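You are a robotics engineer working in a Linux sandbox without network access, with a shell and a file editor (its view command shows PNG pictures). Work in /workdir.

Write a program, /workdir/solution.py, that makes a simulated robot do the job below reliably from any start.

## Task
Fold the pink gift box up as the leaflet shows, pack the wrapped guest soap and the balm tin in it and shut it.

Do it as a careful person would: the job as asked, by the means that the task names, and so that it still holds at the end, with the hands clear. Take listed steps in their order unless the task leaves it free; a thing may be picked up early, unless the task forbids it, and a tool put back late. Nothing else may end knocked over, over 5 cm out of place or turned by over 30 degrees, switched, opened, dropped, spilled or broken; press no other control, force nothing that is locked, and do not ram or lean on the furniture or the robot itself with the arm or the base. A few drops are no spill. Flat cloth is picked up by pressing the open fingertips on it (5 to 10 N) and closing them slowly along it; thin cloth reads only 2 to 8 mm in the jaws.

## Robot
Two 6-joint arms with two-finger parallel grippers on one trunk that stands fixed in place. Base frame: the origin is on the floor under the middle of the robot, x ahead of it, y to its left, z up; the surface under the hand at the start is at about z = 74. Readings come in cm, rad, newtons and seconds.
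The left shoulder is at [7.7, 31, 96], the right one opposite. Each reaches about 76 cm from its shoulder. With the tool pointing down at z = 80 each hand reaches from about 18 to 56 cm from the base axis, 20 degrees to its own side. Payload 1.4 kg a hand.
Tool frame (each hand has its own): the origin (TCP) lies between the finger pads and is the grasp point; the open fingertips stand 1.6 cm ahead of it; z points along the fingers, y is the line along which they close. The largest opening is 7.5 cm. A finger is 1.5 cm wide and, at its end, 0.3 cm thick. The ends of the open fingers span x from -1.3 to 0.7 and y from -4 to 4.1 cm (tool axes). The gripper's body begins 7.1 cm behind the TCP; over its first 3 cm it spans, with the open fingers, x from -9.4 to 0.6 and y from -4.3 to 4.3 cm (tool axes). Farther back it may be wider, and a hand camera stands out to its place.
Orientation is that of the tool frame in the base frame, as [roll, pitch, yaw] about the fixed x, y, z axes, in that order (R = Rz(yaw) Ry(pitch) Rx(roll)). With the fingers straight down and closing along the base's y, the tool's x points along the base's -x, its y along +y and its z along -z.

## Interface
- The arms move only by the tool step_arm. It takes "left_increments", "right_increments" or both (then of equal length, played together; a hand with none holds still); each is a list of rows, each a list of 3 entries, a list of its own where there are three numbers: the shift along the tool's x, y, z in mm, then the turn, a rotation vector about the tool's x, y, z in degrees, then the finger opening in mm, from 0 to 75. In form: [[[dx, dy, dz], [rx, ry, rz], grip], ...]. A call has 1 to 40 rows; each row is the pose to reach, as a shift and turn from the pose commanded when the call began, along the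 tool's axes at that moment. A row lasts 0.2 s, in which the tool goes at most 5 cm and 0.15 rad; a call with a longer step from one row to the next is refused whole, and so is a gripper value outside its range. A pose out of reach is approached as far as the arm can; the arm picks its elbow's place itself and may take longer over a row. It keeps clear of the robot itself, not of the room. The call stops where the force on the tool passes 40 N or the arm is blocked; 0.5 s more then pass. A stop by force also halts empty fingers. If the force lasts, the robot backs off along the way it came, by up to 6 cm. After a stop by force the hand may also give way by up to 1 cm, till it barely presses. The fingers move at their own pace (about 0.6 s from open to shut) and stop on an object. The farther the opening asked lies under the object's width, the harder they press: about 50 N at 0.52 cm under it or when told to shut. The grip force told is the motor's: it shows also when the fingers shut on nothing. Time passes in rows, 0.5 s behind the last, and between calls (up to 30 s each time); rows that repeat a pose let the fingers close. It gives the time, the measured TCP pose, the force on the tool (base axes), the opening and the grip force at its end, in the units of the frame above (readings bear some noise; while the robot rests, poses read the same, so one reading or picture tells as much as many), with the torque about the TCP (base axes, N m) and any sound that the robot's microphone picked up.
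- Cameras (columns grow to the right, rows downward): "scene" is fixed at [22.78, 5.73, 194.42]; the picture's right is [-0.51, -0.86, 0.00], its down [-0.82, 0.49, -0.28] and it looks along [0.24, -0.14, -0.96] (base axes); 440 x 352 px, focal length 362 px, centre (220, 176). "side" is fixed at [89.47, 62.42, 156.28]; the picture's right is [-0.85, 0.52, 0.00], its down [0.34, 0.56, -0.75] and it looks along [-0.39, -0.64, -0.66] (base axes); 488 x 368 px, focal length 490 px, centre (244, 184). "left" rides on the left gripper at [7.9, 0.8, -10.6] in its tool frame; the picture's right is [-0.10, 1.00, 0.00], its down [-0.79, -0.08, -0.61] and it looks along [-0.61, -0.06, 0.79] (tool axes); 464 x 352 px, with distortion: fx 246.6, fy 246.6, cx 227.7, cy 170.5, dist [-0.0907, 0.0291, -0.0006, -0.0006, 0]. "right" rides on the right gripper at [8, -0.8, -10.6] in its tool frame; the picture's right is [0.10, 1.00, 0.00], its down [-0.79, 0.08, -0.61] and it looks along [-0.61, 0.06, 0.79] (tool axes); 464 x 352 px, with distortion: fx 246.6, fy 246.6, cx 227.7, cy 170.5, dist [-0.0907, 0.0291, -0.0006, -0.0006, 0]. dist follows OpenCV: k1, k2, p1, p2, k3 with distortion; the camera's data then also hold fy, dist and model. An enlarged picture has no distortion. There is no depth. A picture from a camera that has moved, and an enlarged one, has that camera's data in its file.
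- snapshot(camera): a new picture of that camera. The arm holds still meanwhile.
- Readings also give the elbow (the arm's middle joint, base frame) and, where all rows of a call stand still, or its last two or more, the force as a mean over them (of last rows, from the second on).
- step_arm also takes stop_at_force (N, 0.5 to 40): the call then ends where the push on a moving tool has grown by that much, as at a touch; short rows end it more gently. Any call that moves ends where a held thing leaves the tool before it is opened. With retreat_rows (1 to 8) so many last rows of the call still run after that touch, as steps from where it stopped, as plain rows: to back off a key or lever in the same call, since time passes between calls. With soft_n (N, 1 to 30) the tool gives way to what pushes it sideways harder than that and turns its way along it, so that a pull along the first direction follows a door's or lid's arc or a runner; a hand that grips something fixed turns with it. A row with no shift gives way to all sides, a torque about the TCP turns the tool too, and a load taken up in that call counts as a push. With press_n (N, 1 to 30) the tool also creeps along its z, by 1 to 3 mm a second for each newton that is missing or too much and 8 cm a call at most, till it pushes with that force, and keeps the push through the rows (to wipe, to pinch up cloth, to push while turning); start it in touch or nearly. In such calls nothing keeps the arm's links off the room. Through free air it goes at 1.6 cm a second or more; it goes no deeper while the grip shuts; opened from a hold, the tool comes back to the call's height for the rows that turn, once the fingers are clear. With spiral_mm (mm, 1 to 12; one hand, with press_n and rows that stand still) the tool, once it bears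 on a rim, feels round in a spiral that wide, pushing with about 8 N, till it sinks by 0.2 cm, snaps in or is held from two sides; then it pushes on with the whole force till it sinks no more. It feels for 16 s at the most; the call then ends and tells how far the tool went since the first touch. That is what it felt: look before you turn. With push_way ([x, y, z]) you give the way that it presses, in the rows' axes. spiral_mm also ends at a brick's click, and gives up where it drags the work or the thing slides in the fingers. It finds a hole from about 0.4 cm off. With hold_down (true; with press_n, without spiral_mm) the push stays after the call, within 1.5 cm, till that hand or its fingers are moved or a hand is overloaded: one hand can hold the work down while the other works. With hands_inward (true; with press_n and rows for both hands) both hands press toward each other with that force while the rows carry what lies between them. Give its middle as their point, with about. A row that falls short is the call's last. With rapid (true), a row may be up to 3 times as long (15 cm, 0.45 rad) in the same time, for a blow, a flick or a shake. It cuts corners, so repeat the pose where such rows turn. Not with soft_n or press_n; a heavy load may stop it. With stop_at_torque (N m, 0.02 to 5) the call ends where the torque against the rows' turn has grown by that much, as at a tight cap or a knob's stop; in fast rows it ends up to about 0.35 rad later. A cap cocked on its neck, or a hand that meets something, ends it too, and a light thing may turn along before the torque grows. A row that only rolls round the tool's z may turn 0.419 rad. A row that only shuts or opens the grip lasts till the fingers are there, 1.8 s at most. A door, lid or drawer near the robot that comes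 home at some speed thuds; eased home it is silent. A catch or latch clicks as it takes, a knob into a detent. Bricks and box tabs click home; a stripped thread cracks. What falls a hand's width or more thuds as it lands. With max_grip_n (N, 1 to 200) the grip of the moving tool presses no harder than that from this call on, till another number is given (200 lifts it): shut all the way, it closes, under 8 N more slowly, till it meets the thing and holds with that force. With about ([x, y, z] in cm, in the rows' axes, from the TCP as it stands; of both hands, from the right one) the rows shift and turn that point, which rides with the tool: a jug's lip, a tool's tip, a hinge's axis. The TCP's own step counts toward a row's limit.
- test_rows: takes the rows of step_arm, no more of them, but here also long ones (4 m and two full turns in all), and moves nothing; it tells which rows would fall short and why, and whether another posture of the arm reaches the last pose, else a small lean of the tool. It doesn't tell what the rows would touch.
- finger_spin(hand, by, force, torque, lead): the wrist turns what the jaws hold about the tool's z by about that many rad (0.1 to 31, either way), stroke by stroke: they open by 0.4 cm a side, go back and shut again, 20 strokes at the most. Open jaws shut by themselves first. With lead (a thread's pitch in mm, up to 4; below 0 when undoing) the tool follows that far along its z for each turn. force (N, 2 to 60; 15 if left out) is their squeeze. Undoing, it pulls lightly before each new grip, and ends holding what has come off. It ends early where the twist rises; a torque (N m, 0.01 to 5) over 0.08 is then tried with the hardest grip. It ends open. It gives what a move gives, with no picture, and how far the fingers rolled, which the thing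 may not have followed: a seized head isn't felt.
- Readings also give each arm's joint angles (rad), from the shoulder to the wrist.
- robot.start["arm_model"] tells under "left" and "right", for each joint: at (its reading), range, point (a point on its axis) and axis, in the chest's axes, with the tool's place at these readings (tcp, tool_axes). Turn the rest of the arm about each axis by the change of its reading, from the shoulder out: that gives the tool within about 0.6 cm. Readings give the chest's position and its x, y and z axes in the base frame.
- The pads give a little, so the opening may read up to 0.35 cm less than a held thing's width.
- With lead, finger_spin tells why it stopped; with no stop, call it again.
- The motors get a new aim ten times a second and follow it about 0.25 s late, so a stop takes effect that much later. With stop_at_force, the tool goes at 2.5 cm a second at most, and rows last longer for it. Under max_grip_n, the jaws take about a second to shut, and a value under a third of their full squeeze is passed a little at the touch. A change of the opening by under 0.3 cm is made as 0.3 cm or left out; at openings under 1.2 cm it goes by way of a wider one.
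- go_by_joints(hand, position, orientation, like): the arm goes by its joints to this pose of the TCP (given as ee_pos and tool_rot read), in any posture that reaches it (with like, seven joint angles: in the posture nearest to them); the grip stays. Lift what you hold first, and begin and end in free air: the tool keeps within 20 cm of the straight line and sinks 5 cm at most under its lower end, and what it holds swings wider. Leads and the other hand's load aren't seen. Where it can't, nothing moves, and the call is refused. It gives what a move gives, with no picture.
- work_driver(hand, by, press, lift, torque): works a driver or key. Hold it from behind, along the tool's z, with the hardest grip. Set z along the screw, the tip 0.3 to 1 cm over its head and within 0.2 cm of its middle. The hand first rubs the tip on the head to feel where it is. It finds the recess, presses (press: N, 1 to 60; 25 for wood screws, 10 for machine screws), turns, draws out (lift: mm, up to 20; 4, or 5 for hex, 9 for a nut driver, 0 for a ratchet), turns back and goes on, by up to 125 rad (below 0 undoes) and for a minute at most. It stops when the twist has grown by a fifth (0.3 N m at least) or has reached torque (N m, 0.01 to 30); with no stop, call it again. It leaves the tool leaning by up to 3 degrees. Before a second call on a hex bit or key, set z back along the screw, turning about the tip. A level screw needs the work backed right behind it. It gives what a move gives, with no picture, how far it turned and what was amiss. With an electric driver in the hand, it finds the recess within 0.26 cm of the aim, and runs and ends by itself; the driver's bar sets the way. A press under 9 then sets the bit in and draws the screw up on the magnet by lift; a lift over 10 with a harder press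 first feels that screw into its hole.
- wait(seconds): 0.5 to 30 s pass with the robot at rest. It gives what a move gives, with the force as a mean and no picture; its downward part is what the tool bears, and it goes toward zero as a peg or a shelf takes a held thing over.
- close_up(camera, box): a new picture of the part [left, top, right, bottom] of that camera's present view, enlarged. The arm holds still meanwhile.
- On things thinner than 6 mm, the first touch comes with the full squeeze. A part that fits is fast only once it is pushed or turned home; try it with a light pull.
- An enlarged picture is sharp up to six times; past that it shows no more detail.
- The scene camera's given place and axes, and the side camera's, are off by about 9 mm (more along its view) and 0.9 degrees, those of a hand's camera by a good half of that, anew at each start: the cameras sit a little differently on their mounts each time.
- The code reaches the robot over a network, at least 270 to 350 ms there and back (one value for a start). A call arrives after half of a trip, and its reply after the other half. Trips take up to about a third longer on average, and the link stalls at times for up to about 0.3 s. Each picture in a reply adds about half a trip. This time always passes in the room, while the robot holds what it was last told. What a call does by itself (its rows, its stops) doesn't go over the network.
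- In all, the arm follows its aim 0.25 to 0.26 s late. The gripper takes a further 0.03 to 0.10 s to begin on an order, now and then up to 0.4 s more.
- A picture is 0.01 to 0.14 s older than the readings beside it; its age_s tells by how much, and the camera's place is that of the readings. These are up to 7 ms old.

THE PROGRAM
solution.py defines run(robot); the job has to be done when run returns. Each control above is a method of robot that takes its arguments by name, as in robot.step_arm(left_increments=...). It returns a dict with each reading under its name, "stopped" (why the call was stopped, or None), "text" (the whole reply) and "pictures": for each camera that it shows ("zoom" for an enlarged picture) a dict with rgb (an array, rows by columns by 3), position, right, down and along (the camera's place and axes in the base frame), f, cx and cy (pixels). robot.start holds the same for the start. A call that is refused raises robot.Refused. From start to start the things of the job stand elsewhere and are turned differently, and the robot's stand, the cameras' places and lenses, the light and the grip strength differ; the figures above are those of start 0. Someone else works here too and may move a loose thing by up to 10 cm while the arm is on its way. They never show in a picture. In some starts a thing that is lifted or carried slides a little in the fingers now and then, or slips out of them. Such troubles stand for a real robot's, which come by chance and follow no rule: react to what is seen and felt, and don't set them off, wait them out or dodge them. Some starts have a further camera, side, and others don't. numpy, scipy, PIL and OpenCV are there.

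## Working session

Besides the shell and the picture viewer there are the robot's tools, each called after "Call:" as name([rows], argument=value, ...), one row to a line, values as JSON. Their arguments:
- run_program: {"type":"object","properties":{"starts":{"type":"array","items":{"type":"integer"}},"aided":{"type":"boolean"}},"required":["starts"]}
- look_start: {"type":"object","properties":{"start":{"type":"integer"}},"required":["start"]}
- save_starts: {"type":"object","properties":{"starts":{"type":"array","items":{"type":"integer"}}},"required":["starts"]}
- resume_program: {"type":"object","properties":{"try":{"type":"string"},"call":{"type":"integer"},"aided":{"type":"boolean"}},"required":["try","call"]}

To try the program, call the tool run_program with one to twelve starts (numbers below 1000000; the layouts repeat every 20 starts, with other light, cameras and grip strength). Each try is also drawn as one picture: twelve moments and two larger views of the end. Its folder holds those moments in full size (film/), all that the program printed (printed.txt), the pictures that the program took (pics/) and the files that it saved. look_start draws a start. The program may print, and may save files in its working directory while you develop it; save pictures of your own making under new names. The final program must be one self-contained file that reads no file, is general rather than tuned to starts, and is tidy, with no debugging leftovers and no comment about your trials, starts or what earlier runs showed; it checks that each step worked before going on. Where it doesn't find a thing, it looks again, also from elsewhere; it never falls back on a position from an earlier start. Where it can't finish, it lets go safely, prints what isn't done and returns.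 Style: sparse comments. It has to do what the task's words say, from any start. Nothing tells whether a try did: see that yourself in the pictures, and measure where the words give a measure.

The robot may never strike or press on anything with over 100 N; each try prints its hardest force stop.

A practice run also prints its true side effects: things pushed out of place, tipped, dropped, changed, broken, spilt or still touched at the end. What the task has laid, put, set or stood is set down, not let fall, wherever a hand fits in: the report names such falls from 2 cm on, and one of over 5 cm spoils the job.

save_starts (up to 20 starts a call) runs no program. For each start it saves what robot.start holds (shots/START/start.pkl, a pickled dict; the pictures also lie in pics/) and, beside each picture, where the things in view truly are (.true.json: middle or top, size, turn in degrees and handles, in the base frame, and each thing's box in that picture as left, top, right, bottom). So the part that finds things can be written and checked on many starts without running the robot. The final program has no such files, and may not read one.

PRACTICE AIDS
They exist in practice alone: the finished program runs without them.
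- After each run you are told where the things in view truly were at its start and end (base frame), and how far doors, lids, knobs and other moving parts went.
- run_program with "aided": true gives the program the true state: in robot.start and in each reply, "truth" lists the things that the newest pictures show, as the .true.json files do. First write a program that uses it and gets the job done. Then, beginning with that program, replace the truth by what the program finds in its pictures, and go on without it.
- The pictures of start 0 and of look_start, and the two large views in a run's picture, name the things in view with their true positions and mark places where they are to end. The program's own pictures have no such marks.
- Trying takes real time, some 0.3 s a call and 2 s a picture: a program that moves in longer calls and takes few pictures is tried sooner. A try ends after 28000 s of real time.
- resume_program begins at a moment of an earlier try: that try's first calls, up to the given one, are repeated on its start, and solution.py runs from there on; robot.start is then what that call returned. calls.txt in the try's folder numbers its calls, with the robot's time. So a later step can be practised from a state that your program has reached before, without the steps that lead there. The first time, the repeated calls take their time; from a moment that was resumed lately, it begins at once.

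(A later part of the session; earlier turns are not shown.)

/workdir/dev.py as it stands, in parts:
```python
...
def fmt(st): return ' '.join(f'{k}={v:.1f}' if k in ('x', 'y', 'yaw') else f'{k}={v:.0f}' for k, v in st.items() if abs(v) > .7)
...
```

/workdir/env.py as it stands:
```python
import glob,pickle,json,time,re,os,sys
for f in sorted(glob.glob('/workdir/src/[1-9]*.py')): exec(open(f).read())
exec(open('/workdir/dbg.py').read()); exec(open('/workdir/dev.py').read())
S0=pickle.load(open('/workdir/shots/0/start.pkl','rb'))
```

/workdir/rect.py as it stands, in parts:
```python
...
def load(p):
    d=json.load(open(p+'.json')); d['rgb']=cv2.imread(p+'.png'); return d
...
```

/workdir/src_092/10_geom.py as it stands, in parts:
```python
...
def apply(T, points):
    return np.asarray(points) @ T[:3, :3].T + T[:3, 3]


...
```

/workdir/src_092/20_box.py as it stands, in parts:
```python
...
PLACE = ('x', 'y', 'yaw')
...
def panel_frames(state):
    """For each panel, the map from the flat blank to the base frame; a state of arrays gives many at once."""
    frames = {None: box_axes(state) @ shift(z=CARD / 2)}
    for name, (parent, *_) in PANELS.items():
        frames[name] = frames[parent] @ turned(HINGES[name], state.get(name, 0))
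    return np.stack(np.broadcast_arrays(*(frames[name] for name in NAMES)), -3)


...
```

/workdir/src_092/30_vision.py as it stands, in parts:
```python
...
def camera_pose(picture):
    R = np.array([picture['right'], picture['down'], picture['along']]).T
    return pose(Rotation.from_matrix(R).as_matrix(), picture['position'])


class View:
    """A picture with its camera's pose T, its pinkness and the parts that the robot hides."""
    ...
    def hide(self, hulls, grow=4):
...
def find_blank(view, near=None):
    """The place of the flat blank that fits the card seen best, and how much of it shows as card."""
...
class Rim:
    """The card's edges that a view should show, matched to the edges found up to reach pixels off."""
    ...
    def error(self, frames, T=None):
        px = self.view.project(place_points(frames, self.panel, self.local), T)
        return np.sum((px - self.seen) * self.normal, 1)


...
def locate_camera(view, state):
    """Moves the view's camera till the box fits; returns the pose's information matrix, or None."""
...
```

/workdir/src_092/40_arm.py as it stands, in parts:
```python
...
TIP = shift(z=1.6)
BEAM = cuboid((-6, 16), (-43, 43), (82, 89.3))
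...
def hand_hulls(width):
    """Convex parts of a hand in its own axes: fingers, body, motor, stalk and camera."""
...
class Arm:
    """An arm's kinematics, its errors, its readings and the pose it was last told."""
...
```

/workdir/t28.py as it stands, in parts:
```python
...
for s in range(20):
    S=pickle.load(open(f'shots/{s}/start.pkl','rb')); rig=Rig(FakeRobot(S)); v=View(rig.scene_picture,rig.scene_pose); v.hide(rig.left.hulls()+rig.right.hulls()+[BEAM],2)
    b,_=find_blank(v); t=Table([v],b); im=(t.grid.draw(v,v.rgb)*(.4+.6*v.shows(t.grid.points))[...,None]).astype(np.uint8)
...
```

Call:
run_program(starts=[38,39,22,29,33,34], aided=true)

```text
start 38: the program ran to its end; ended at 2200 s after 979 calls; force stops 1, the hardest at 40 N; side effects: none; picture: runs/092_start38/film.png
truly, at the start (base frame, cm): pink gift box middle [25.5, -18.3, 74.1], turned -125.0 degrees; wrapped guest soap middle [32.4, 16.2, 75.4], turned -171.0 degrees; pink gift box inside top [25.8, -18.5, 74.3], turned -125.0 degrees; balm tin middle [23.1, 14.8, 75.3], turned -171.0 degrees; pink gift box back wall middle [32.9, -23.6, 74.1], turned to -0.0 degrees (shut 90.0, open 0.0); pink gift box left back ear middle [39.1, -14.5, 74.1], turned to 0.0 degrees (shut 90.0, open 0.0); bamboo tray middle [28.3, 15.6, 74.6], turned -171.0 degrees; pink gift box left outer wall middle [32.6, -8.3, 74.1], turned to -0.0 degrees (shut 90.0, open 0.0); pink gift box lid middle [40.1, -28.7, 74.1], turned to -0.0 degrees (shut 90.0, open 0.0); pink gift box left lid wing middle [46.0, -20.4, 74.1], turned to 0.0 degrees (shut 90.0, open 0.0); pink gift box left inner wall middle [36.9, -2.3, 74.1], turned to 0.0 degrees (shut 90.0, open 0.0); pink gift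 box left wall top middle [34.8, -5.3, 74.1], turned to 0.0 degrees (shut 90.0, open 0.0); pink gift box left front ear middle [24.6, -4.2, 74.1], turned to -0.0 degrees (shut 90.0, open 0.0); pink gift box right back ear middle [26.4, -32.4, 74.1], turned to 0.0 degrees (shut 90.0, open 0.0); pink gift box front wall middle [18.1, -13.1, 74.1], turned to 0.0 degrees (shut 90.0, open 0.0); pink gift box right lid wing middle [34.2, -37.0, 74.1], turned to 0.0 degrees (shut 90.0, open 0.0)
truly, at the end (base frame, cm): pink gift box middle [41.2, -9.0, 74.1], turned -103.0 degrees; wrapped guest soap middle [41.8, -5.9, 75.3], turned 77.0 degrees; pink gift box inside top [41.6, -9.1, 74.3], turned -103.0 degrees; balm tin middle [40.4, -12.7, 75.2], turned -104.0 degrees; pink gift box right wall top middle [39.4, -17.3, 80.9], turned to 90.5 degrees (shut 90.0, open 0.0); pink gift box right outer wall middle [39.3, -17.6, 77.6], turned to 89.6 degrees (shut 90.0, open 0.0); pink gift box right back ear middle [42.4, -18.0, 77.4], turned to 89.5 degrees (shut 90.0, open 0.0); pink gift box right inner wall middle [39.4, -16.9, 77.6], turned to 88.9 degrees (shut 90.0, open 0.0); pink gift box right lid wing middle [39.7, -16.6, 78.2], turned to 89.1 degrees (shut 90.0, open 0.0); bamboo tray middle [28.3, 15.6, 74.6], turned -171.0 degrees; pink gift box lid middle [41.3, -9.0, 80.7], turned to 91.5 degrees (shut 90.0, open 0.0); pink gift box tuck flap middle [36.0, -7.8, 77.4], turned to 88.1 degrees (shut 90.0, open 0.0); pink gift box front wall middle [35.7, -7.8, 77.5], turned to 89.4 degrees (shut 90.0, open 0.0); pink gift box back wall middle [46.7, -10.2, 77.6], turned to 90.9 degrees (shut 90.0, open 0.0)
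truly, parts that move: pink gift box back wall turns from 90 (shut) to 0 (open) degrees: -0 at the start, -0 to 152.4 on the way, 90.9 at the end; pink gift box left back ear turns from 90 (shut) to 0 (open) degrees: 0 at the start, -46.8 to 172 on the way, 89.5 at the end; pink gift box left outer wall turns from 90 (shut) to 0 (open) degrees: -0 at the start, -0 to 90.6 on the way, 89.6 at the end; pink gift box lid turns from 90 (shut) to 0 (open) degrees: -0 at the start, -23.3 to 91.5 on the way, 91.5 at the end; pink gift box left lid wing turns from 90 (shut) to 0 (open) degrees: 0 at the start, -0.7 to 172 on the way, 89.4 at the end; pink gift box left inner wall turns from 90 (shut) to 0 (open) degrees: 0 at the start, 0 to 104.7 on the way, 89.1 at the end; pink gift box left wall top turns from 90 (shut) to 0 (open) degrees: 0 at the start, -0.1 to 99.5 on the way, 90.3 at the end; pink gift box left front ear turns from 90 (shut) to 0 (open) degrees: -0 at the start, -20.7 to 171.9 on the way, 89.5 at the end
Trying again, as a move was cut short
DONE None t=2200 n=979 cpu=566 {('raise_wall', 'front'): 2, ('fold_wing', 'wingL'): 2, ('fold_wing', 'wingR'): 2}

start 39: the program crashed; ended at 264 s after 165 calls; force stops 0; side effects: none; picture: runs/092_start39/film.png
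truly, at the start (base frame, cm): pink gift box middle [32.8, -13.7, 74.1], turned -96.0 degrees; wrapped guest soap middle [46.9, 30.3, 75.4], turned -140.0 degrees; pink gift box inside top [33.2, -13.7, 74.3], turned -96.0 degrees; balm tin middle [39.7, 24.2, 75.3], turned -140.0 degrees; pink gift box right inner wall middle [30.9, -33.3, 74.1], turned to 0.0 degrees (shut 90.0, open 0.0); pink gift box right wall top middle [31.2, -29.6, 74.1], turned to 0.0 degrees (shut 90.0, open 0.0); pink gift box right outer wall middle [31.6, -25.9, 74.1], turned to -0.0 degrees (shut 90.0, open 0.0); pink gift box right front ear middle [22.8, -23.8, 74.1], turned to -0.0 degrees (shut 90.0, open 0.0); pink gift box right back ear middle [40.6, -25.5, 74.1], turned to 0.0 degrees (shut 90.0, open 0.0); bamboo tray middle [43.7, 27.6, 74.6], turned -140.0 degrees; pink gift box right lid wing middle [49.6, -25.6, 74.1], turned to 0.0 degrees (shut 90.0, open 0.0); pink gift box front wall middle [23.8, -12.8, 74.1], turned to 0.0 degrees (shut 90.0, open 0.0); pink gift box back wall middle [41.8, -14.6, 74.1], turned to -0.0 degrees (shut 90.0, open 0.0)
truly, at the end (base frame, cm): pink gift box middle [32.8, -13.7, 74.1], turned -96.0 degrees; wrapped guest soap middle [46.9, 30.3, 75.4], turned -140.0 degrees; pink gift box inside top [33.2, -13.7, 74.3], turned -96.0 degrees; balm tin middle [39.7, 24.2, 75.3], turned -140.0 degrees; pink gift box right inner wall middle [30.9, -33.3, 74.1], turned to 0.0 degrees (shut 90.0, open 0.0); pink gift box right wall top middle [31.2, -29.6, 74.1], turned to 0.0 degrees (shut 90.0, open 0.0); bamboo tray middle [43.7, 27.6, 74.6], turned -140.0 degrees; pink gift box right outer wall middle [31.6, -25.9, 74.1], turned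 to -0.0 degrees (shut 90.0, open 0.0); pink gift box right back ear middle [40.6, -25.5, 74.1], turned to 0.0 degrees (shut 90.0, open 0.0); pink gift box right front ear middle [22.8, -23.8, 74.1], turned to -0.0 degrees (shut 90.0, open 0.0); pink gift box right lid wing middle [49.6, -25.6, 74.1], turned to 0.0 degrees (shut 90.0, open 0.0); pink gift box back wall middle [41.8, -14.6, 74.1], turned to -0.0 degrees (shut 90.0, open 0.0); pink gift box front wall middle [23.8, -12.8, 74.1], turned to 0.0 degrees (shut 90.0, open 0.0); pink gift box lid middle [50.7, -15.5, 74.1], turned to -0.0 degrees (shut 90.0, open 0.0)
truly, parts that move: pink gift box right inner wall turns from 90 (shut) to 0 (open) degrees: 0 at the start, 0 to 0 on the way, 0 at the end; pink gift box right wall top turns from 90 (shut) to 0 (open) degrees: 0 at the start, 0 to 0 on the way, 0 at the end; pink gift box right outer wall turns from 90 (shut) to 0 (open) degrees: -0 at the start, -0 to -0 on the way, -0 at the end; pink gift box right front ear turns from 90 (shut) to 0 (open) degrees: -0 at the start, -0 to -0 on the way, -0 at the end; pink gift box right back ear turns from 90 (shut) to 0 (open) degrees: 0 at the start, 0 to 0 on the way, 0 at the end; pink gift box right lid wing turns from 90 (shut) to 0 (open) degrees: 0 at the start, 0 to 0 on the way, 0 at the end; pink gift box front wall turns from 90 (shut) to 0 (open) degrees: 0 at the start, 0 to 0 on the way, 0 at the end; pink gift box back wall turns from 90 (shut) to 0 (open) degrees: -0 at the start, -0 to -0 on the way, -0 at the end
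Traceback (most recent call last):
  File "solution.py", line 2646, in run
    def run(robot): finish(fresh(robot))
                           ~~~~~^^^^^^^
  File "solution.py", line 2634, in fresh
    globals()['Table'] = Tab; blank, table = survey(rig); globals()['Table'] = T0
                                             ~~~~~~^^^^^
  File "solution.py", line 2478, in survey
    raise Trouble('the flat box was not found')
<run_path>.Trouble: the flat box was not found

start 22: the program ran to its end; ended at 2774 s after 1196 calls; force stops 0; side effects: none; picture: runs/092_start22/film.png
truly, at the start (base frame, cm): pink gift box middle [27.4, -5.3, 74.1], turned -94.0 degrees; wrapped guest soap middle [41.5, 21.0, 75.4], turned 155.0 degrees; pink gift box inside top [27.8, -5.4, 74.3], turned -94.0 degrees; balm tin middle [33.0, 24.9, 75.3], turned 155.0 degrees; pink gift box back wall middle [36.4, -5.9, 74.1], turned to -0.0 degrees (shut 90.0, open 0.0); pink gift box right back ear middle [35.6, -16.9, 74.1], turned to 0.0 degrees (shut 90.0, open 0.0); pink gift box right outer wall middle [26.6, -17.6, 74.1], turned to -0.0 degrees (shut 90.0, open 0.0); pink gift box lid middle [45.3, -6.4, 74.1], turned to -0.0 degrees (shut 90.0, open 0.0); pink gift box right wall top middle [26.4, -21.3, 74.1], turned to 0.0 degrees (shut 90.0, open 0.0); pink gift box front wall middle [18.4, -4.8, 74.1], turned to 0.0 degrees (shut 90.0, open 0.0); pink gift box left back ear middle [37.0, 5.1, 74.1], turned to 0.0 degrees (shut 90.0, open 0.0); pink gift box right lid wing middle [44.6, -16.6, 74.1], turned to 0.0 degrees (shut 90.0, open 0.0); pink gift box right front ear middle [17.8, -15.8, 74.1], turned to -0.0 degrees (shut 90.0, open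 0.0); pink gift box left outer wall middle [28.1, 6.9, 74.1], turned to -0.0 degrees (shut 90.0, open 0.0); pink gift box right inner wall middle [26.2, -24.9, 74.1], turned to 0.0 degrees (shut 90.0, open 0.0); pink gift box left lid wing middle [45.9, 3.8, 74.1], turned to 0.0 degrees (shut 90.0, open 0.0)
truly, at the end (base frame, cm): pink gift box middle [40.4, -14.4, 74.1], turned -89.0 degrees; wrapped guest soap middle [40.1, -11.4, 75.3], turned 89.0 degrees; pink gift box inside top [40.8, -14.4, 74.3], turned -89.0 degrees; balm tin middle [40.3, -18.2, 75.2], turned 176.0 degrees; pink gift box right wall top middle [40.5, -22.9, 81.0], turned to 90.0 degrees (shut 90.0, open 0.0); pink gift box right front ear middle [37.3, -23.0, 77.4], turned to 89.5 degrees (shut 90.0, open 0.0); pink gift box right outer wall middle [40.5, -23.3, 77.6], turned to 89.6 degrees (shut 90.0, open 0.0); pink gift box right inner wall middle [40.5, -22.6, 77.6], turned to 89.4 degrees (shut 90.0, open 0.0); pink gift box right lid wing middle [40.7, -22.1, 78.2], turned to 89.1 degrees (shut 90.0, open 0.0); pink gift box right back ear middle [43.6, -22.9, 77.4], turned to 89.5 degrees (shut 90.0, open 0.0); bamboo tray middle [37.7, 22.7, 74.6], turned 155.0 degrees; pink gift box lid middle [40.4, -14.4, 80.7], turned to 91.5 degrees (shut 90.0, open 0.0); pink gift box front wall middle [34.7, -14.5, 77.5], turned to 89.3 degrees (shut 90.0, open 0.0); pink gift box tuck flap middle [35.0, -14.5, 77.4], turned to 88.1 degrees (shut 90.0, open 0.0); pink gift box back wall middle [46.0, -14.3, 77.6], turned to 90.9 degrees (shut 90.0, open 0.0); gift box leaflet middle [72.7, -32.7, 87.3], turned -89.0 degrees
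truly, parts that move: pink gift box back wall turns from 90 (shut) to 0 (open) degrees: -0 at the start, -0 to 154.9 on the way, 90.9 at the end; pink gift box right back ear turns from 90 (shut) to 0 (open) degrees: 0 at the start, -55.3 to 171.8 on the way, 89.5 at the end; pink gift box right outer wall turns from 90 (shut) to 0 (open) degrees: -0 at the start, -0 to 90.4 on the way, 89.6 at the end; pink gift box lid turns from 90 (shut) to 0 (open) degrees: -0 at the start, -25.2 to 91.5 on the way, 91.5 at the end; pink gift box right wall top turns from 90 (shut) to 0 (open) degrees: 0 at the start, -0.6 to 98.8 on the way, 90 at the end; pink gift box front wall turns from 90 (shut) to 0 (open) degrees: 0 at the start, 0 to 144.8 on the way, 89.3 at the end; pink gift box left back ear turns from 90 (shut) to 0 (open) degrees: 0 at the start, -55.3 to 172 on the way, 89.5 at the end; pink gift box right lid wing turns from 90 (shut) to 0 (open) degrees: 0 at the start, -5.5 to 163 on the way, 89.1 at the end
DONE None t=2774 n=1196 cpu=473 {('raise_wall', 'back'): 4, ('raise_side', 'outerR'): 2, ('fold_wing', 'wingL'): 2, ('fold_wing', 'wingR'): 2}

start 29: the program ran to its end; ended at 2288 s after 992 calls; force stops 0; side effects: none; picture: runs/092_start29/film.png
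truly, at the start (base frame, cm): pink gift box middle [28.6, -15.4, 74.1], turned -91.0 degrees; wrapped guest soap middle [29.9, 18.9, 75.4], turned 57.0 degrees; pink gift box inside top [29.0, -15.4, 74.3], turned -91.0 degrees; balm tin middle [35.0, 26.7, 75.3], turned 57.0 degrees; pink gift box back wall middle [37.7, -15.6, 74.1], turned to -0.0 degrees (shut 90.0, open 0.0); pink gift box left outer wall middle [28.9, -3.1, 74.1], turned to -0.0 degrees (shut 90.0, open 0.0); pink gift box left back ear middle [37.8, -4.6, 74.1], turned to 0.0 degrees (shut 90.0, open 0.0); pink gift box front wall middle [19.6, -15.2, 74.1], turned to 0.0 degrees (shut 90.0, open 0.0); pink gift box left wall top middle [29.0, 0.6, 74.1], turned to 0.0 degrees (shut 90.0, open 0.0); pink gift box left front ear middle [19.9, -4.2, 74.1], turned to -0.0 degrees (shut 90.0, open 0.0); pink gift box right outer wall middle [28.3, -27.6, 74.1], turned to -0.0 degrees (shut 90.0, open 0.0); pink gift box right back ear middle [37.2, -26.6, 74.1], turned to 0.0 degrees (shut 90.0, open 0.0); pink gift box lid middle [46.5, -15.8, 74.1], turned to -0.0 degrees (shut 90.0, open 0.0); pink gift box left inner wall middle [29.1, 4.3, 74.1], turned to 0.0 degrees (shut 90.0, open 0.0); pink gift box left lid wing middle [46.8, -5.6, 74.1], turned to 0.0 degrees (shut 90.0, open 0.0); pink gift box right front ear middle [19.4, -26.2, 74.1], turned to -0.0 degrees (shut 90.0, open 0.0)
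truly, at the end (base frame, cm): pink gift box middle [36.4, -12.0, 74.1], turned -104.0 degrees; wrapped guest soap middle [36.8, -8.8, 75.3], turned -12.0 degrees; pink gift box inside top [36.7, -12.1, 74.3], turned -104.0 degrees; balm tin middle [34.9, -15.8, 75.2], turned -16.0 degrees; pink gift box right wall top middle [34.3, -20.3, 81.0], turned to 89.8 degrees (shut 90.0, open 0.0); bamboo tray middle [32.2, 22.4, 74.6], turned 57.0 degrees; pink gift box right outer wall middle [34.3, -20.6, 77.6], turned to 89.6 degrees (shut 90.0, open 0.0); pink gift box right back ear middle [37.3, -21.0, 77.4], turned to 89.5 degrees (shut 90.0, open 0.0); pink gift box right inner wall middle [34.4, -19.9, 77.6], turned to 89.6 degrees (shut 90.0, open 0.0); pink gift box right lid wing middle [34.7, -19.6, 78.2], turned to 89.1 degrees (shut 90.0, open 0.0); pink gift box right front ear middle [31.3, -19.5, 77.4], turned to 89.5 degrees (shut 90.0, open 0.0); pink gift box lid middle [36.4, -12.0, 80.7], turned to 91.4 degrees (shut 90.0, open 0.0); gift box leaflet middle [70.2, -43.2, 87.3], turned -94.0 degrees; pink gift box back wall middle [41.8, -13.3, 77.6], turned to 91.0 degrees (shut 90.0, open 0.0); pink gift box tuck flap middle [31.1, -10.7, 77.4], turned to 88.3 degrees (shut 90.0, open 0.0); pink gift box front wall middle [30.8, -10.7, 77.5], turned to 89.3 degrees (shut 90.0, open 0.0)
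truly, parts that move: pink gift box back wall turns from 90 (shut) to 0 (open) degrees: -0 at the start, -0 to 155.1 on the way, 91 at the end; pink gift box left outer wall turns from 90 (shut) to 0 (open) degrees: -0 at the start, -0 to 90.4 on the way, 89.6 at the end; pink gift box left back ear turns from 90 (shut) to 0 (open) degrees: 0 at the start, -56.2 to 172 on the way, 89.5 at the end; pink gift box front wall turns from 90 (shut) to 0 (open) degrees: 0 at the start, 0 to 145.7 on the way, 89.3 at the end; pink gift box left wall top turns from 90 (shut) to 0 (open) degrees: 0 at the start, -0.1 to 98.2 on the way, 90.1 at the end; pink gift box left front ear turns from 90 (shut) to 0 (open) degrees: -0 at the start, -20.8 to 171.5 on the way, 89.5 at the end; pink gift box right outer wall turns from 90 (shut) to 0 (open) degrees: -0 at the start, -0 to 90.4 on the way, 89.6 at the end; pink gift box right back ear turns from 90 (shut) to 0 (open) degrees: 0 at the start, -56.2 to 172 on the way, 89.5 at the end
DONE None t=2287 n=992 cpu=489 {('fold_wing', 'wingL'): 2, ('fold_wing', 'wingR'): 2}

start 33: the program ran to its end; ended at 2987 s after 1195 calls; force stops 2, the hardest at 40 N; side effects: none; picture: runs/092_start33/film.png
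truly, at the start (base frame, cm): pink gift box middle [33.6, -28.9, 74.1], turned -63.0 degrees; wrapped guest soap middle [36.8, 8.2, 75.4], turned -23.0 degrees; pink gift box inside top [34.0, -28.7, 74.3], turned -63.0 degrees; balm tin middle [45.5, 4.5, 75.3], turned -23.0 degrees; pink gift box front wall middle [25.6, -32.9, 74.1], turned to 0.0 degrees (shut 90.0, open 0.0); pink gift box left front ear middle [20.7, -23.0, 74.1], turned to -0.0 degrees (shut 90.0, open 0.0); pink gift box left outer wall middle [28.1, -17.9, 74.1], turned to -0.0 degrees (shut 90.0, open 0.0); pink gift box right front ear middle [30.6, -42.7, 74.1], turned to -0.0 degrees (shut 90.0, open 0.0); pink gift box left wall top middle [26.5, -14.6, 74.1], turned to -0.0 degrees (shut 90.0, open 0.0); pink gift box right outer wall middle [39.1, -39.8, 74.1], turned to -0.0 degrees (shut 90.0, open 0.0); pink gift box back wall middle [41.7, -24.8, 74.1], turned to -0.0 degrees (shut 90.0, open 0.0); pink gift box left inner wall middle [24.8, -11.3, 74.1], turned to 0.0 degrees (shut 90.0, open 0.0); pink gift box left back ear middle [36.7, -15.0, 74.1], turned to 0.0 degrees (shut 90.0, open 0.0); pink gift box right wall top middle [40.8, -43.2, 74.1], turned to 0.0 degrees (shut 90.0, open 0.0); pink gift box right back ear middle [46.5, -34.7, 74.1], turned to 0.0 degrees (shut 90.0, open 0.0); pink gift box right inner wall middle [42.5, -46.4, 74.1], turned to 0.0 degrees (shut 90.0, open 0.0)
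truly, at the end (base frame, cm): pink gift box middle [41.3, -19.7, 74.1], turned -88.0 degrees; wrapped guest soap middle [41.0, -17.0, 75.3], turned 3.0 degrees; pink gift box inside top [41.7, -19.7, 74.3], turned -88.0 degrees; balm tin middle [41.6, -23.9, 75.2], turned -22.0 degrees; pink gift box right wall top middle [41.6, -28.3, 81.0], turned to 89.7 degrees (shut 90.0, open 0.0); pink gift box right front ear middle [38.5, -28.4, 77.4], turned to 89.5 degrees (shut 90.0, open 0.0); pink gift box right outer wall middle [41.6, -28.6, 77.6], turned to 89.6 degrees (shut 90.0, open 0.0); pink gift box right lid wing middle [41.8, -27.5, 78.2], turned to 89.1 degrees (shut 90.0, open 0.0); pink gift box right inner wall middle [41.6, -27.9, 77.6], turned to 89.7 degrees (shut 90.0, open 0.0); pink gift box right back ear middle [44.7, -28.1, 77.4], turned to 89.5 degrees (shut 90.0, open 0.0); pink gift box lid middle [41.4, -19.7, 80.7], turned to 91.5 degrees (shut 90.0, open 0.0); pink gift box front wall middle [35.6, -19.9, 77.5], turned to 89.4 degrees (shut 90.0, open 0.0); pink gift box tuck flap middle [36.0, -19.9, 77.4], turned to 88.1 degrees (shut 90.0, open 0.0); pink gift box back wall middle [46.9, -19.5, 77.6], turned to 90.9 degrees (shut 90.0, open 0.0); pink gift box left wall top middle [41.0, -11.2, 80.9], turned to 93.1 degrees (shut 90.0, open 0.0); pink gift box left lid wing middle [41.2, -12.0, 78.2], turned to 89.6 degrees (shut 90.0, open 0.0)
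truly, parts that move: pink gift box front wall turns from 90 (shut) to 0 (open) degrees: 0 at the start, 0 to 145.4 on the way, 89.4 at the end; pink gift box left front ear turns from 90 (shut) to 0 (open) degrees: -0 at the start, -20.5 to 171.6 on the way, 89.5 at the end; pink gift box left outer wall turns from 90 (shut) to 0 (open) degrees: -0 at the start, -0 to 90.4 on the way, 89.6 at the end; pink gift box right front ear turns from 90 (shut) to 0 (open) degrees: -0 at the start, -20.5 to 159.2 on the way, 89.5 at the end; pink gift box left wall top turns from 90 (shut) to 0 (open) degrees: -0 at the start, -0.1 to 99.6 on the way, 93.1 at the end; pink gift box right outer wall turns from 90 (shut) to 0 (open) degrees: -0 at the start, -0 to 90.4 on the way, 89.6 at the end; pink gift box back wall turns from 90 (shut) to 0 (open) degrees: -0 at the start, -0 to 149.7 on the way, 90.9 at the end; pink gift box left inner wall turns from 90 (shut) to 0 (open) degrees: 0 at the start, 0 to 110.1 on the way, 86.3 at the end
Trying again, as the tin was not held
Trying again, as a move was cut short
DONE None t=2987 n=1195 cpu=1044 {('pack', 'tin'): 3, ('fold_wing', 'wingL'): 2, ('fold_wing', 'wingR'): 2, ('lower_lid', 'lid'): 3}

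start 34: the program ran to its end; ended at 2106 s after 951 calls; force stops 0; side effects: child tee was pushed out of place; picture: runs/092_start34/film.png
truly, at the start (base frame, cm): pink gift box middle [32.6, -4.4, 74.2], turned -64.0 degrees; wrapped guest soap middle [40.0, 24.5, 75.4], turned 108.0 degrees; pink gift box inside top [33.0, -4.3, 74.3], turned -64.0 degrees; balm tin middle [37.1, 33.4, 75.3], turned 108.0 degrees; pink gift box front wall middle [24.5, -8.4, 74.2], turned to 0.0 degrees (shut 90.0, open 0.0); pink gift box left front ear middle [19.7, 1.5, 74.1], turned to 0.0 degrees (shut 90.0, open 0.0); pink gift box left outer wall middle [27.2, 6.5, 74.2], turned to 0.0 degrees (shut 90.0, open 0.0); pink gift box left wall top middle [25.5, 9.9, 74.2], turned to 0.0 degrees (shut 90.0, open 0.0); pink gift box back wall middle [40.7, -0.4, 74.2], turned to 0.1 degrees (shut 90.0, open 0.0); pink gift box left back ear middle [35.7, 9.4, 74.2], turned to -0.0 degrees (shut 90.0, open 0.0); pink gift box right front ear middle [29.5, -18.3, 74.2], turned to -0.0 degrees (shut 90.0, open 0.0); pink gift box left inner wall middle [23.9, 13.2, 74.2], turned to 0.0 degrees (shut 90.0, open 0.0); pink gift box right outer wall middle [38.1, -15.4, 74.2], turned to -0.0 degrees (shut 90.0, open 0.0); bamboo tray middle [38.7, 28.5, 74.6], turned 108.0 degrees; pink gift box right back ear middle [45.5, -10.3, 74.2], turned to -0.0 degrees (shut 90.0, open 0.0); pink gift box right wall top middle [39.7, -18.8, 74.2], turned to 0.0 degrees (shut 90.0, open 0.0)
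truly, at the end (base frame, cm): pink gift box middle [39.7, -14.7, 74.1], turned -102.0 degrees; wrapped guest soap middle [40.1, -12.2, 75.3], turned 77.0 degrees; balm tin middle [38.9, -18.4, 75.2], turned 56.0 degrees; bamboo tray middle [38.7, 28.5, 74.6], turned 108.0 degrees; pink gift box right wall top middle [38.0, -23.1, 81.0], turned to 89.7 degrees (shut 90.0, open 0.0); pink gift box right outer wall middle [37.9, -23.4, 77.6], turned to 89.6 degrees (shut 90.0, open 0.0); pink gift box right back ear middle [41.0, -23.7, 77.4], turned to 89.5 degrees (shut 90.0, open 0.0); pink gift box right inner wall middle [38.1, -22.7, 77.6], turned to 89.7 degrees (shut 90.0, open 0.0); pink gift box right lid wing middle [38.3, -22.4, 78.2], turned to 89.1 degrees (shut 90.0, open 0.0); pink gift box lid middle [39.8, -14.8, 80.7], turned to 91.5 degrees (shut 90.0, open 0.0); pink gift box back wall middle [45.2, -15.9, 77.6], turned to 90.9 degrees (shut 90.0, open 0.0); pink gift box tuck flap middle [34.5, -13.6, 77.4], turned to 88.1 degrees (shut 90.0, open 0.0); pink gift box front wall middle [34.2, -13.6, 77.5], turned to 89.4 degrees (shut 90.0, open 0.0)
truly, parts that move: pink gift box front wall turns from 90 (shut) to 0 (open) degrees: 0 at the start, 0 to 143.9 on the way, 89.4 at the end; pink gift box left front ear turns from 90 (shut) to 0 (open) degrees: 0 at the start, -16.3 to 168.6 on the way, 89.5 at the end; pink gift box left outer wall turns from 90 (shut) to 0 (open) degrees: 0 at the start, 0 to 92.4 on the way, 89.6 at the end; pink gift box left wall top turns from 90 (shut) to 0 (open) degrees: 0 at the start, -0.1 to 99.4 on the way, 89.5 at the end; pink gift box back wall turns from 90 (shut) to 0 (open) degrees: 0.1 at the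 start, -0 to 153.4 on the way, 90.9 at the end; pink gift box left back ear turns from 90 (shut) to 0 (open) degrees: -0 at the start, -50.5 to 172 on the way, 89.5 at the end; pink gift box right front ear turns from 90 (shut) to 0 (open) degrees: -0 at the start, -16.3 to 161.7 on the way, 89.5 at the end; pink gift box left inner wall turns from 90 (shut) to 0 (open) degrees: 0 at the start, 0 to 111.1 on the way, 89.9 at the end
DONE None t=2106 n=951 cpu=340 {('fold_wing', 'wingL'): 2, ('fold_wing', 'wingR'): 2}
```

```bash
cd /workdir; sed -n '125,250p' src/50_rig.py; ls runs/092_start39/pics | head -40; ls runs/092_start39/pics | wc -l
```

```text
    def look_down(self, centre=None, size=50.0):
        """A view from the scene camera, enlarged to that size around a point."""
        if centre is None:
            picture = self.robot.snapshot(camera='scene')['pictures']['scene']
        else:
            whole = View(self.scene_picture, self.scene_pose)
            frame = np.array([whole.w, whole.h])
            half = frame / 2 * min(1, whole.f * size / whole.depth(centre) / whole.h)
            middle = np.clip(whole.project(np.asarray(centre)), half, frame - half)
            picture = self.robot.close_up(camera='scene', box=[*map(float, middle - half), *map(float, middle + half)])
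            picture = picture['pictures']['zoom']
        view = View(picture, self.scene_pose)
        view.hide(self.left.hulls() + self.right.hulls() + [BEAM], 2)
        return view

    def rest_pose(self, arm):
        return Step(pose(rz(20 * arm.side) @ ry(-20) @ DOWN, (33, 48 * arm.side, TABLE + 20)), 7.5)

    def rest(self, *arms, clear=10.0):
        self.travel({arm: self.rest_pose(arm) for arm in arms or self.arms}, clear)


class Calibration:
    """Learns the errors of both arms and all cameras from pictures of the flat blank and of the fingertips."""

    def __init__(self, rig):
        self.rig, self.sights, self.tips = rig, [], []
        self.scene_start = camera_pose(rig.scene_picture)

    def run(self):
        """Returns the blank's place, or None if the blank was not seen well or did not stay there."""
        rig = self.rig
        self.blank, score = find_blank(rig.look_down())
        centre = apply(box_axes(self.blank), (4, 0, 0))
        if score < 0.4 or not self.sight(None, rig.look_down(centre, 56)):
            return None
        for arm in rig.right, rig.left:
            good = 0
            for goal in self.viewpoints(arm, centre):
                rig.travel({arm: Step(goal, 7.5)}, 7)
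                if self.sight(arm, rig.look(arm)):
                    good += 1
                    if good < 3 and self.has_moved(centre):
                        good = 0
                        break
                    if good == 1:
                        self.see_fingers(arm, goal)
                    if good < 3:
                        self.solve()
            rig.rest(arm)
            if good < 4 or self.has_moved(centre):
                return None
        return self.solve()

    def has_moved(self, centre):
        state = Tracker([self.rig.look_down(centre, 70)], self.blank, self.blank, []).run()
        return (abs(place_of(state) - place_of(self.blank)) > (0.9, 0.9, 3)).any()

    def viewpoints(self, arm, centre):
        goals, k = [], -arm.side
        for yaw, tilt, lean, distance in ((10, 10, 0, 32), (0, 0, 20, 27), (0, 40, 10, 25), (45, 15, -10, 25),
                                          (90, 5, 10, 27), (90, 30, 15, 28), (60, 35, 20, 27)):
            R = rx(k * tilt) @ ry(-lean) @ rz(k * yaw) @ DOWN
            eye = pose(R) @ inv(TIP) @ arm.mount
            T = pose(R, centre - eye[:3, 3] - distance * eye[:3, 2])
            T = shift(z=max(0, 6 - lowest(T))) @ T
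            moves = cuboid(range(-16, 17, 2), range(-24, 25, 2), range(0, 13, 3))
            poses = np.array([shift(*m) @ T for m in moves[np.argsort(norm(moves, axis=1))]])
            poses = poses[arm.joints(poses)[1] > 0.12]
            goals += [P for P in poses[:200] if beam_gap(P) > 3.5][:1]
        return goals

    def sight(self, arm, view):
        seen, _ = find_blank(view, self.blank)
        if sum(a is arm for a, *_ in self.sights) >= 2:
            seen = self.blank
        H = locate_camera(view, seen)
        if H is not None:
            scatter = inv(H) / 4 + np.diag([0.03] * 3 + [0.001] * 3) ** 2
            posture = (arm.q, arm.loads(arm.q)) if arm else None
            self.sights.append((arm, posture, inv(view.T) @ box_axes(seen), np.linalg.cholesky(inv(scatter)).T))
        return H is not None

    def see_fingers(self, arm, goal):
        for grip, box, k in (7.5, [110, 110, 200, 190], -1), (7.5, [255, 110, 345, 190], 1), (0, [185, 110, 275, 190], 0):
            if grip != arm.step.grip:
                self.rig.move({arm: [Step(goal, grip)]}, hold=4)
            ray = fingertip_ray(self.rig.robot.close_up(camera=arm.name, box=box)['pictures']['zoom'])
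            if ray is not None:
                self.tips.append((arm, (0.6, k * (arm.width / 2 + 0.13), 1.4), ray))

    def solve(self):
        """Fits all errors at once; returns the blank's place."""
        arms, blank = self.rig.arms, self.blank
        scatter = np.r_[ERROR_SPREAD, ERROR_SPREAD, [1.0] * 3, [0.016] * 3, 10, 10, 10]

        def unpack(x):
            x = x * scatter
            return (dict(zip(arms, x[:42].reshape(2, 21) + USUAL_ERROR)), self.scene_start @ nudge(x[42:48]),
                    {key: blank[key] + d for key, d in zip(('x', 'y', 'yaw'), x[48:])})

        def misfit(x):
            errors, scene, state = unpack(x)
            to_box, parts = inv(box_axes(state)), [x]
            for arm, posture, box_seen, weight in self.sights:
                eye = scene
                if arm:
                    eye = arm.true_tool(posture[0], errors[arm], posture[1]) @ arm.mount @ nudge(errors[arm][15:])
                parts.append(weight @ twist(box_seen @ to_box @ eye))
            for arm, tip, ray in self.tips:
                p = apply(inv(arm.mount @ nudge(errors[arm][15:])), tip)
                parts.append((p[:2] / p[2] - ray) / 0.002)
            return np.concatenate(parts)

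        fit = least_squares(misfit, np.zeros(len(scatter)), method='lm', max_nfev=4 * len(scatter), diff_step=None)
        errors, self.rig.scene_pose, self.blank = unpack(fit.x)
        for arm in arms:
            arm.error = errors[arm]
        self.misfit = np.sqrt(np.mean(fit.fun ** 2))
        return self.blank


000_left.json
000_left.png
000_right.json
000_right.png
000_scene.json
000_scene.png
000_side.json
000_side.png
001_scene.json
001_scene.png
003_scene.json
003_scene.png
004_zoom.json
004_zoom.png
006_right.json
006_right.png
007_zoom.json
007_zoom.png
009_zoom.json
009_zoom.png
010_zoom.json
010_zoom.png
012_zoom.json
012_zoom.png
015_right.json
015_right.png
016_zoom.json
016_zoom.png
018_right.json
018_right.png
021_right.json
021_right.png
023_right.json
023_right.png
026_right.json
026_right.png
028_right.json
028_right.png
031_zoom.json
031_zoom.png
194
```

View /workdir/runs/092_start39/film.png

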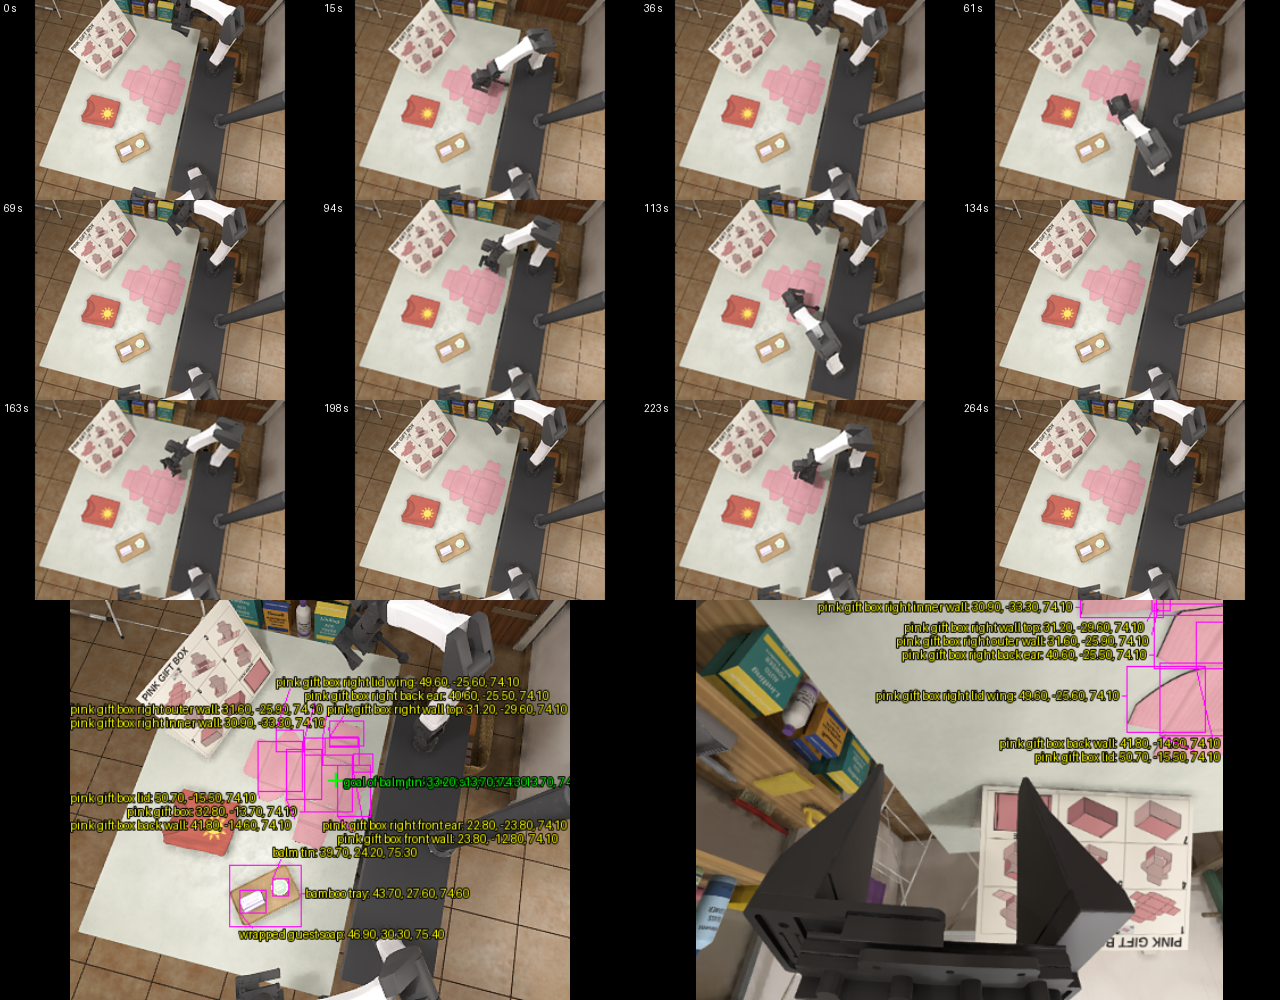

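```bash
cd /workdir; export OMP_NUM_THREADS=1 OPENBLAS_NUM_THREADS=1; ls runs/092_start39/pics | grep png | sed -n '20,40p' | tr '\n' ' '; cat runs/092_start39/pics/033_left.json 2>/dev/null | head -30; cat > t66.py <<'EOF'
from env import *
from PIL import Image
r=sys.argv[1]; blank=dict(zip(PLACE,map(float,sys.argv[2].split(','))))
fs=[f for f in sorted(glob.glob(f'runs/{r}/pics/*_{sys.argv[3]}.png'))][1:1+int(sys.argv[4])]; ims=[]
for f in fs:
    j=json.load(open(f[:-3]+'json')); j['rgb']=np.array(Image.open(f).convert('RGB')); v=View(j,camera_pose(j))
    T=v.T@inv(Arm(S0,sys.argv[3]).mount)@TIP
    v.hide([apply(T,p) for p in hand_hulls(7.5)][:5]+[BEAM])
    seen,sc=find_blank(v,blank); H=locate_camera(v,seen); rim=Rim(v,seen,3); e=rim.error(panel_frames(seen))
    print(f[-12:],fmt(seen),'score %.2f'%sc,'ok' if H is not None else 'NO',len(e),'%.2f'%np.mean((rim.weight>.3)&(abs(e)<2)),'w>.3 %.2f'%np.mean(rim.weight>.3))
    im=v.rgb.copy(); im[v.card]=im[v.card]//2+(0,0,120)
    for p,w,x in zip(rim.px,rim.weight,e): cv2.circle(im,tuple(np.int32(p)),1,(0,255,0) if w>.3 and abs(x)<2 else (255,0,0),-1)
    ims+=[im]
ims.append(v.rgb)
while len(ims)%3: ims.append(0*im)
cv2.imwrite('v/a.png',np.vstack([np.hstack(ims[i:i+3]) for i in range(0,len(ims),3)])[...,::-1])
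EOF
python t66.py 092_start39 32.8,-13.7,-6 left 5
```

```text
031_zoom.png 034_left.png 036_left.png 039_left.png 041_left.png 044_left.png 046_left.png 049_left.png 052_scene.png 054_scene.png 055_zoom.png 057_right.png 058_zoom.png 060_zoom.png 061_zoom.png 063_zoom.png 066_right.png 067_zoom.png 069_right.png 072_right.png 074_right.png 034_left.png x=25.8 y=-10.0 yaw=4.0 score -0.29 NO 231 0.09 w>.3 0.11
036_left.png x=25.2 y=-16.0 yaw=-4.0 score -0.24 NO 130 0.26 w>.3 0.35
039_left.png x=25.8 y=-10.0 yaw=4.0 score -0.16 NO 166 0.17 w>.3 0.24
041_left.png x=33.6 y=-5.8 yaw=4.0 score -0.13 NO 153 0.14 w>.3 0.19
044_left.png x=25.2 y=-11.8 yaw=-16.0 score -0.19 NO 184 0.15 w>.3 0.22
```

View /workdir/v/a.png

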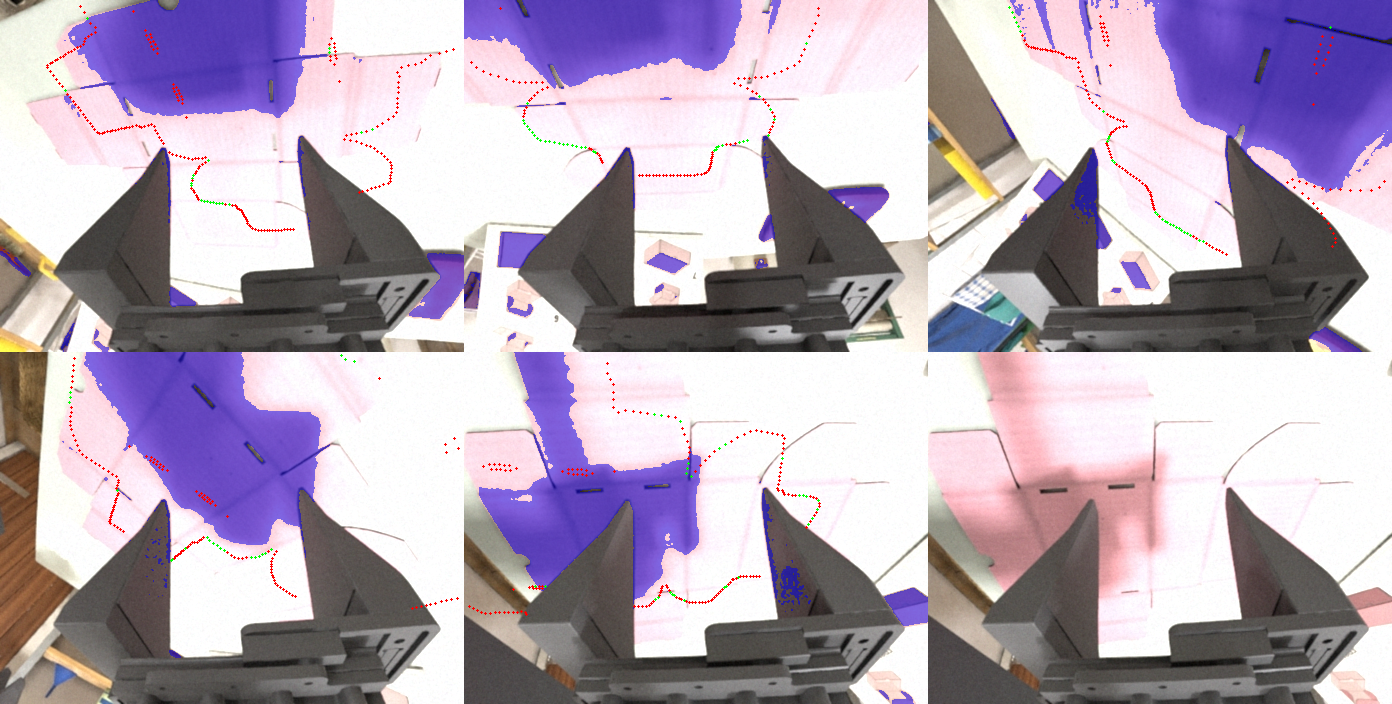

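Call:
save_starts(starts=[20,21,23,24,25,26,27,28,30,31,32,35,36,37,39,59,79,99,119,139])

```text
shots/20: start.pkl, pics/000_scene.true.json, pics/000_right.true.json, pics/000_left.true.json, pics/000_side.true.json
shots/21: start.pkl, pics/000_scene.true.json, pics/000_right.true.json, pics/000_left.true.json, pics/000_side.true.json
shots/23: start.pkl, pics/000_scene.true.json, pics/000_right.true.json, pics/000_left.true.json, pics/000_side.true.json
shots/24: start.pkl, pics/000_scene.true.json, pics/000_right.true.json, pics/000_left.true.json, pics/000_side.true.json
shots/25: start.pkl, pics/000_scene.true.json, pics/000_right.true.json, pics/000_left.true.json, pics/000_side.true.json
shots/26: start.pkl, pics/000_scene.true.json, pics/000_right.true.json, pics/000_left.true.json, pics/000_side.true.json
shots/27: start.pkl, pics/000_scene.true.json, pics/000_right.true.json, pics/000_left.true.json, pics/000_side.true.json
shots/28: start.pkl, pics/000_scene.true.json, pics/000_right.true.json, pics/000_left.true.json, pics/000_side.true.json
shots/30: start.pkl, pics/000_scene.true.json, pics/000_right.true.json, pics/000_left.true.json, pics/000_side.true.json
shots/31: start.pkl, pics/000_scene.true.json, pics/000_right.true.json, pics/000_left.true.json, pics/000_side.true.json
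shots/32: start.pkl, pics/000_scene.true.json, pics/000_right.true.json, pics/000_left.true.json, pics/000_side.true.json
shots/35: start.pkl, pics/000_scene.true.json, pics/000_right.true.json, pics/000_left.true.json, pics/000_side.true.json
shots/36: start.pkl, pics/000_scene.true.json, pics/000_right.true.json, pics/000_left.true.json, pics/000_side.true.json
shots/37: start.pkl, pics/000_scene.true.json, pics/000_right.true.json, pics/000_left.true.json, pics/000_side.true.json
shots/39: start.pkl, pics/000_scene.true.json, pics/000_right.true.json, pics/000_left.true.json, pics/000_side.true.json
shots/59: start.pkl, pics/000_scene.true.json, pics/000_right.true.json, pics/000_left.true.json, pics/000_side.true.json
shots/79: start.pkl, pics/000_scene.true.json, pics/000_right.true.json, pics/000_left.true.json, pics/000_side.true.json
shots/99: start.pkl, pics/000_scene.true.json, pics/000_right.true.json, pics/000_left.true.json, pics/000_side.true.json
shots/119: start.pkl, pics/000_scene.true.json, pics/000_right.true.json, pics/000_left.true.json, pics/000_side.true.json
shots/139: start.pkl, pics/000_scene.true.json, pics/000_right.true.json, pics/000_left.true.json, pics/000_side.true.json
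```

```bash
cd /workdir; export OMP_NUM_THREADS=1 OPENBLAS_NUM_THREADS=1; cat > t67.py <<'EOF'
from env import *
ss=sorted(int(d) for d in os.listdir('shots')); ss=[s for s in ss if s>=int(sys.argv[1])]
rows=[]
for s in ss:
    S=pickle.load(open(f'shots/{s}/start.pkl','rb')); ims=[]; out=[]
    for c in ('scene','left','right'):
        im=S['pictures'][c]['rgb']; g=im.mean(2); out.append('%3d/%3d/%2d%%'%(g.mean(),np.percentile(g,90),100*np.mean(im[...,1]>250)))
        ims.append(cv2.resize(im,(132,100),interpolation=cv2.INTER_AREA))
    im=np.hstack(ims); cv2.putText(im,str(s),(2,14),0,.5,(255,0,0),2); rows.append(im); print(s,*out,end=' | ' if len(rows)%3 else '\n')
while len(rows)%4: rows.append(0*im)
cv2.imwrite('v/a.png',np.vstack([np.hstack(rows[i:i+4]) for i in range(0,len(rows),4)])[...,::-1])
EOF
python t67.py 0
```

```text
0 119/199/ 1%  92/167/ 0% 127/186/ 0% | 1 106/181/ 0%  90/159/ 0% 106/152/ 0% | 2 116/182/ 1%  99/159/ 0% 113/168/ 0%
3 139/222/ 1% 124/234/ 1% 122/190/ 0% | 4 110/191/ 2% 142/213/ 0% 124/181/ 0% | 5 107/196/ 0% 105/184/ 0% 113/170/ 0%
6 110/172/ 0%  94/181/ 0% 119/177/ 0% | 7 122/201/ 4% 120/185/ 0% 121/185/ 0% | 8 127/206/ 5% 109/167/ 0% 122/178/ 0%
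9  97/169/ 0% 112/176/ 0% 111/168/ 0% | 10 111/184/ 0% 120/211/ 0% 101/159/ 0% | 11 104/191/ 1% 127/188/ 0%  81/136/ 0%
12 118/215/ 3% 134/203/ 0% 127/197/ 0% | 13 120/190/ 0% 118/212/ 0% 128/193/ 0% | 14 140/214/ 4% 144/229/ 0% 129/188/ 0%
15 144/206/ 4% 138/205/ 0% 130/203/ 0% | 16 148/227/ 4% 156/228/ 0% 127/193/ 0% | 17 119/188/ 1% 121/183/ 0% 123/184/ 0%
18 108/177/ 1%  96/153/ 0% 115/167/ 0% | 19 149/228/ 3% 142/218/ 0% 150/223/ 0% | 20 122/188/ 0%  98/191/ 0% 119/176/ 0%
21 115/194/ 1%  91/171/ 0% 116/174/ 0% | 23 108/177/ 0%  92/177/ 0%  97/154/ 0% | 24  99/178/ 0%  93/173/ 0% 139/203/ 0%
25 105/186/ 0%  99/186/ 0% 138/211/ 0% | 26 113/185/ 0% 102/190/ 0% 121/180/ 0% | 27 119/180/ 0% 120/212/ 0% 107/166/ 0%
28 129/205/ 0% 139/219/ 0% 137/203/ 0% | 30 144/211/ 0% 124/218/ 0% 148/214/ 0% | 31 110/178/ 0% 145/214/ 0% 130/191/ 0%
32 115/190/ 0%  93/175/ 0% 124/190/ 0% | 35 118/199/ 3%  91/163/ 0% 109/161/ 0% | 36 159/244/11% 138/212/ 0% 137/206/ 0%
37 118/208/ 3%  97/174/ 0% 107/157/ 0% | 39 130/216/ 0% 179/255/37% 146/218/ 0% | 59  97/170/ 0% 103/157/ 0% 130/200/ 0%
79 132/231/ 2% 110/188/ 0% 119/174/ 0% | 99 103/183/ 1% 130/192/ 0% 124/186/ 0% | 119 133/221/ 2% 124/207/ 0% 103/155/ 0%
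139 107/183/ 0% 127/223/ 0% 135/197/ 0% | 
```

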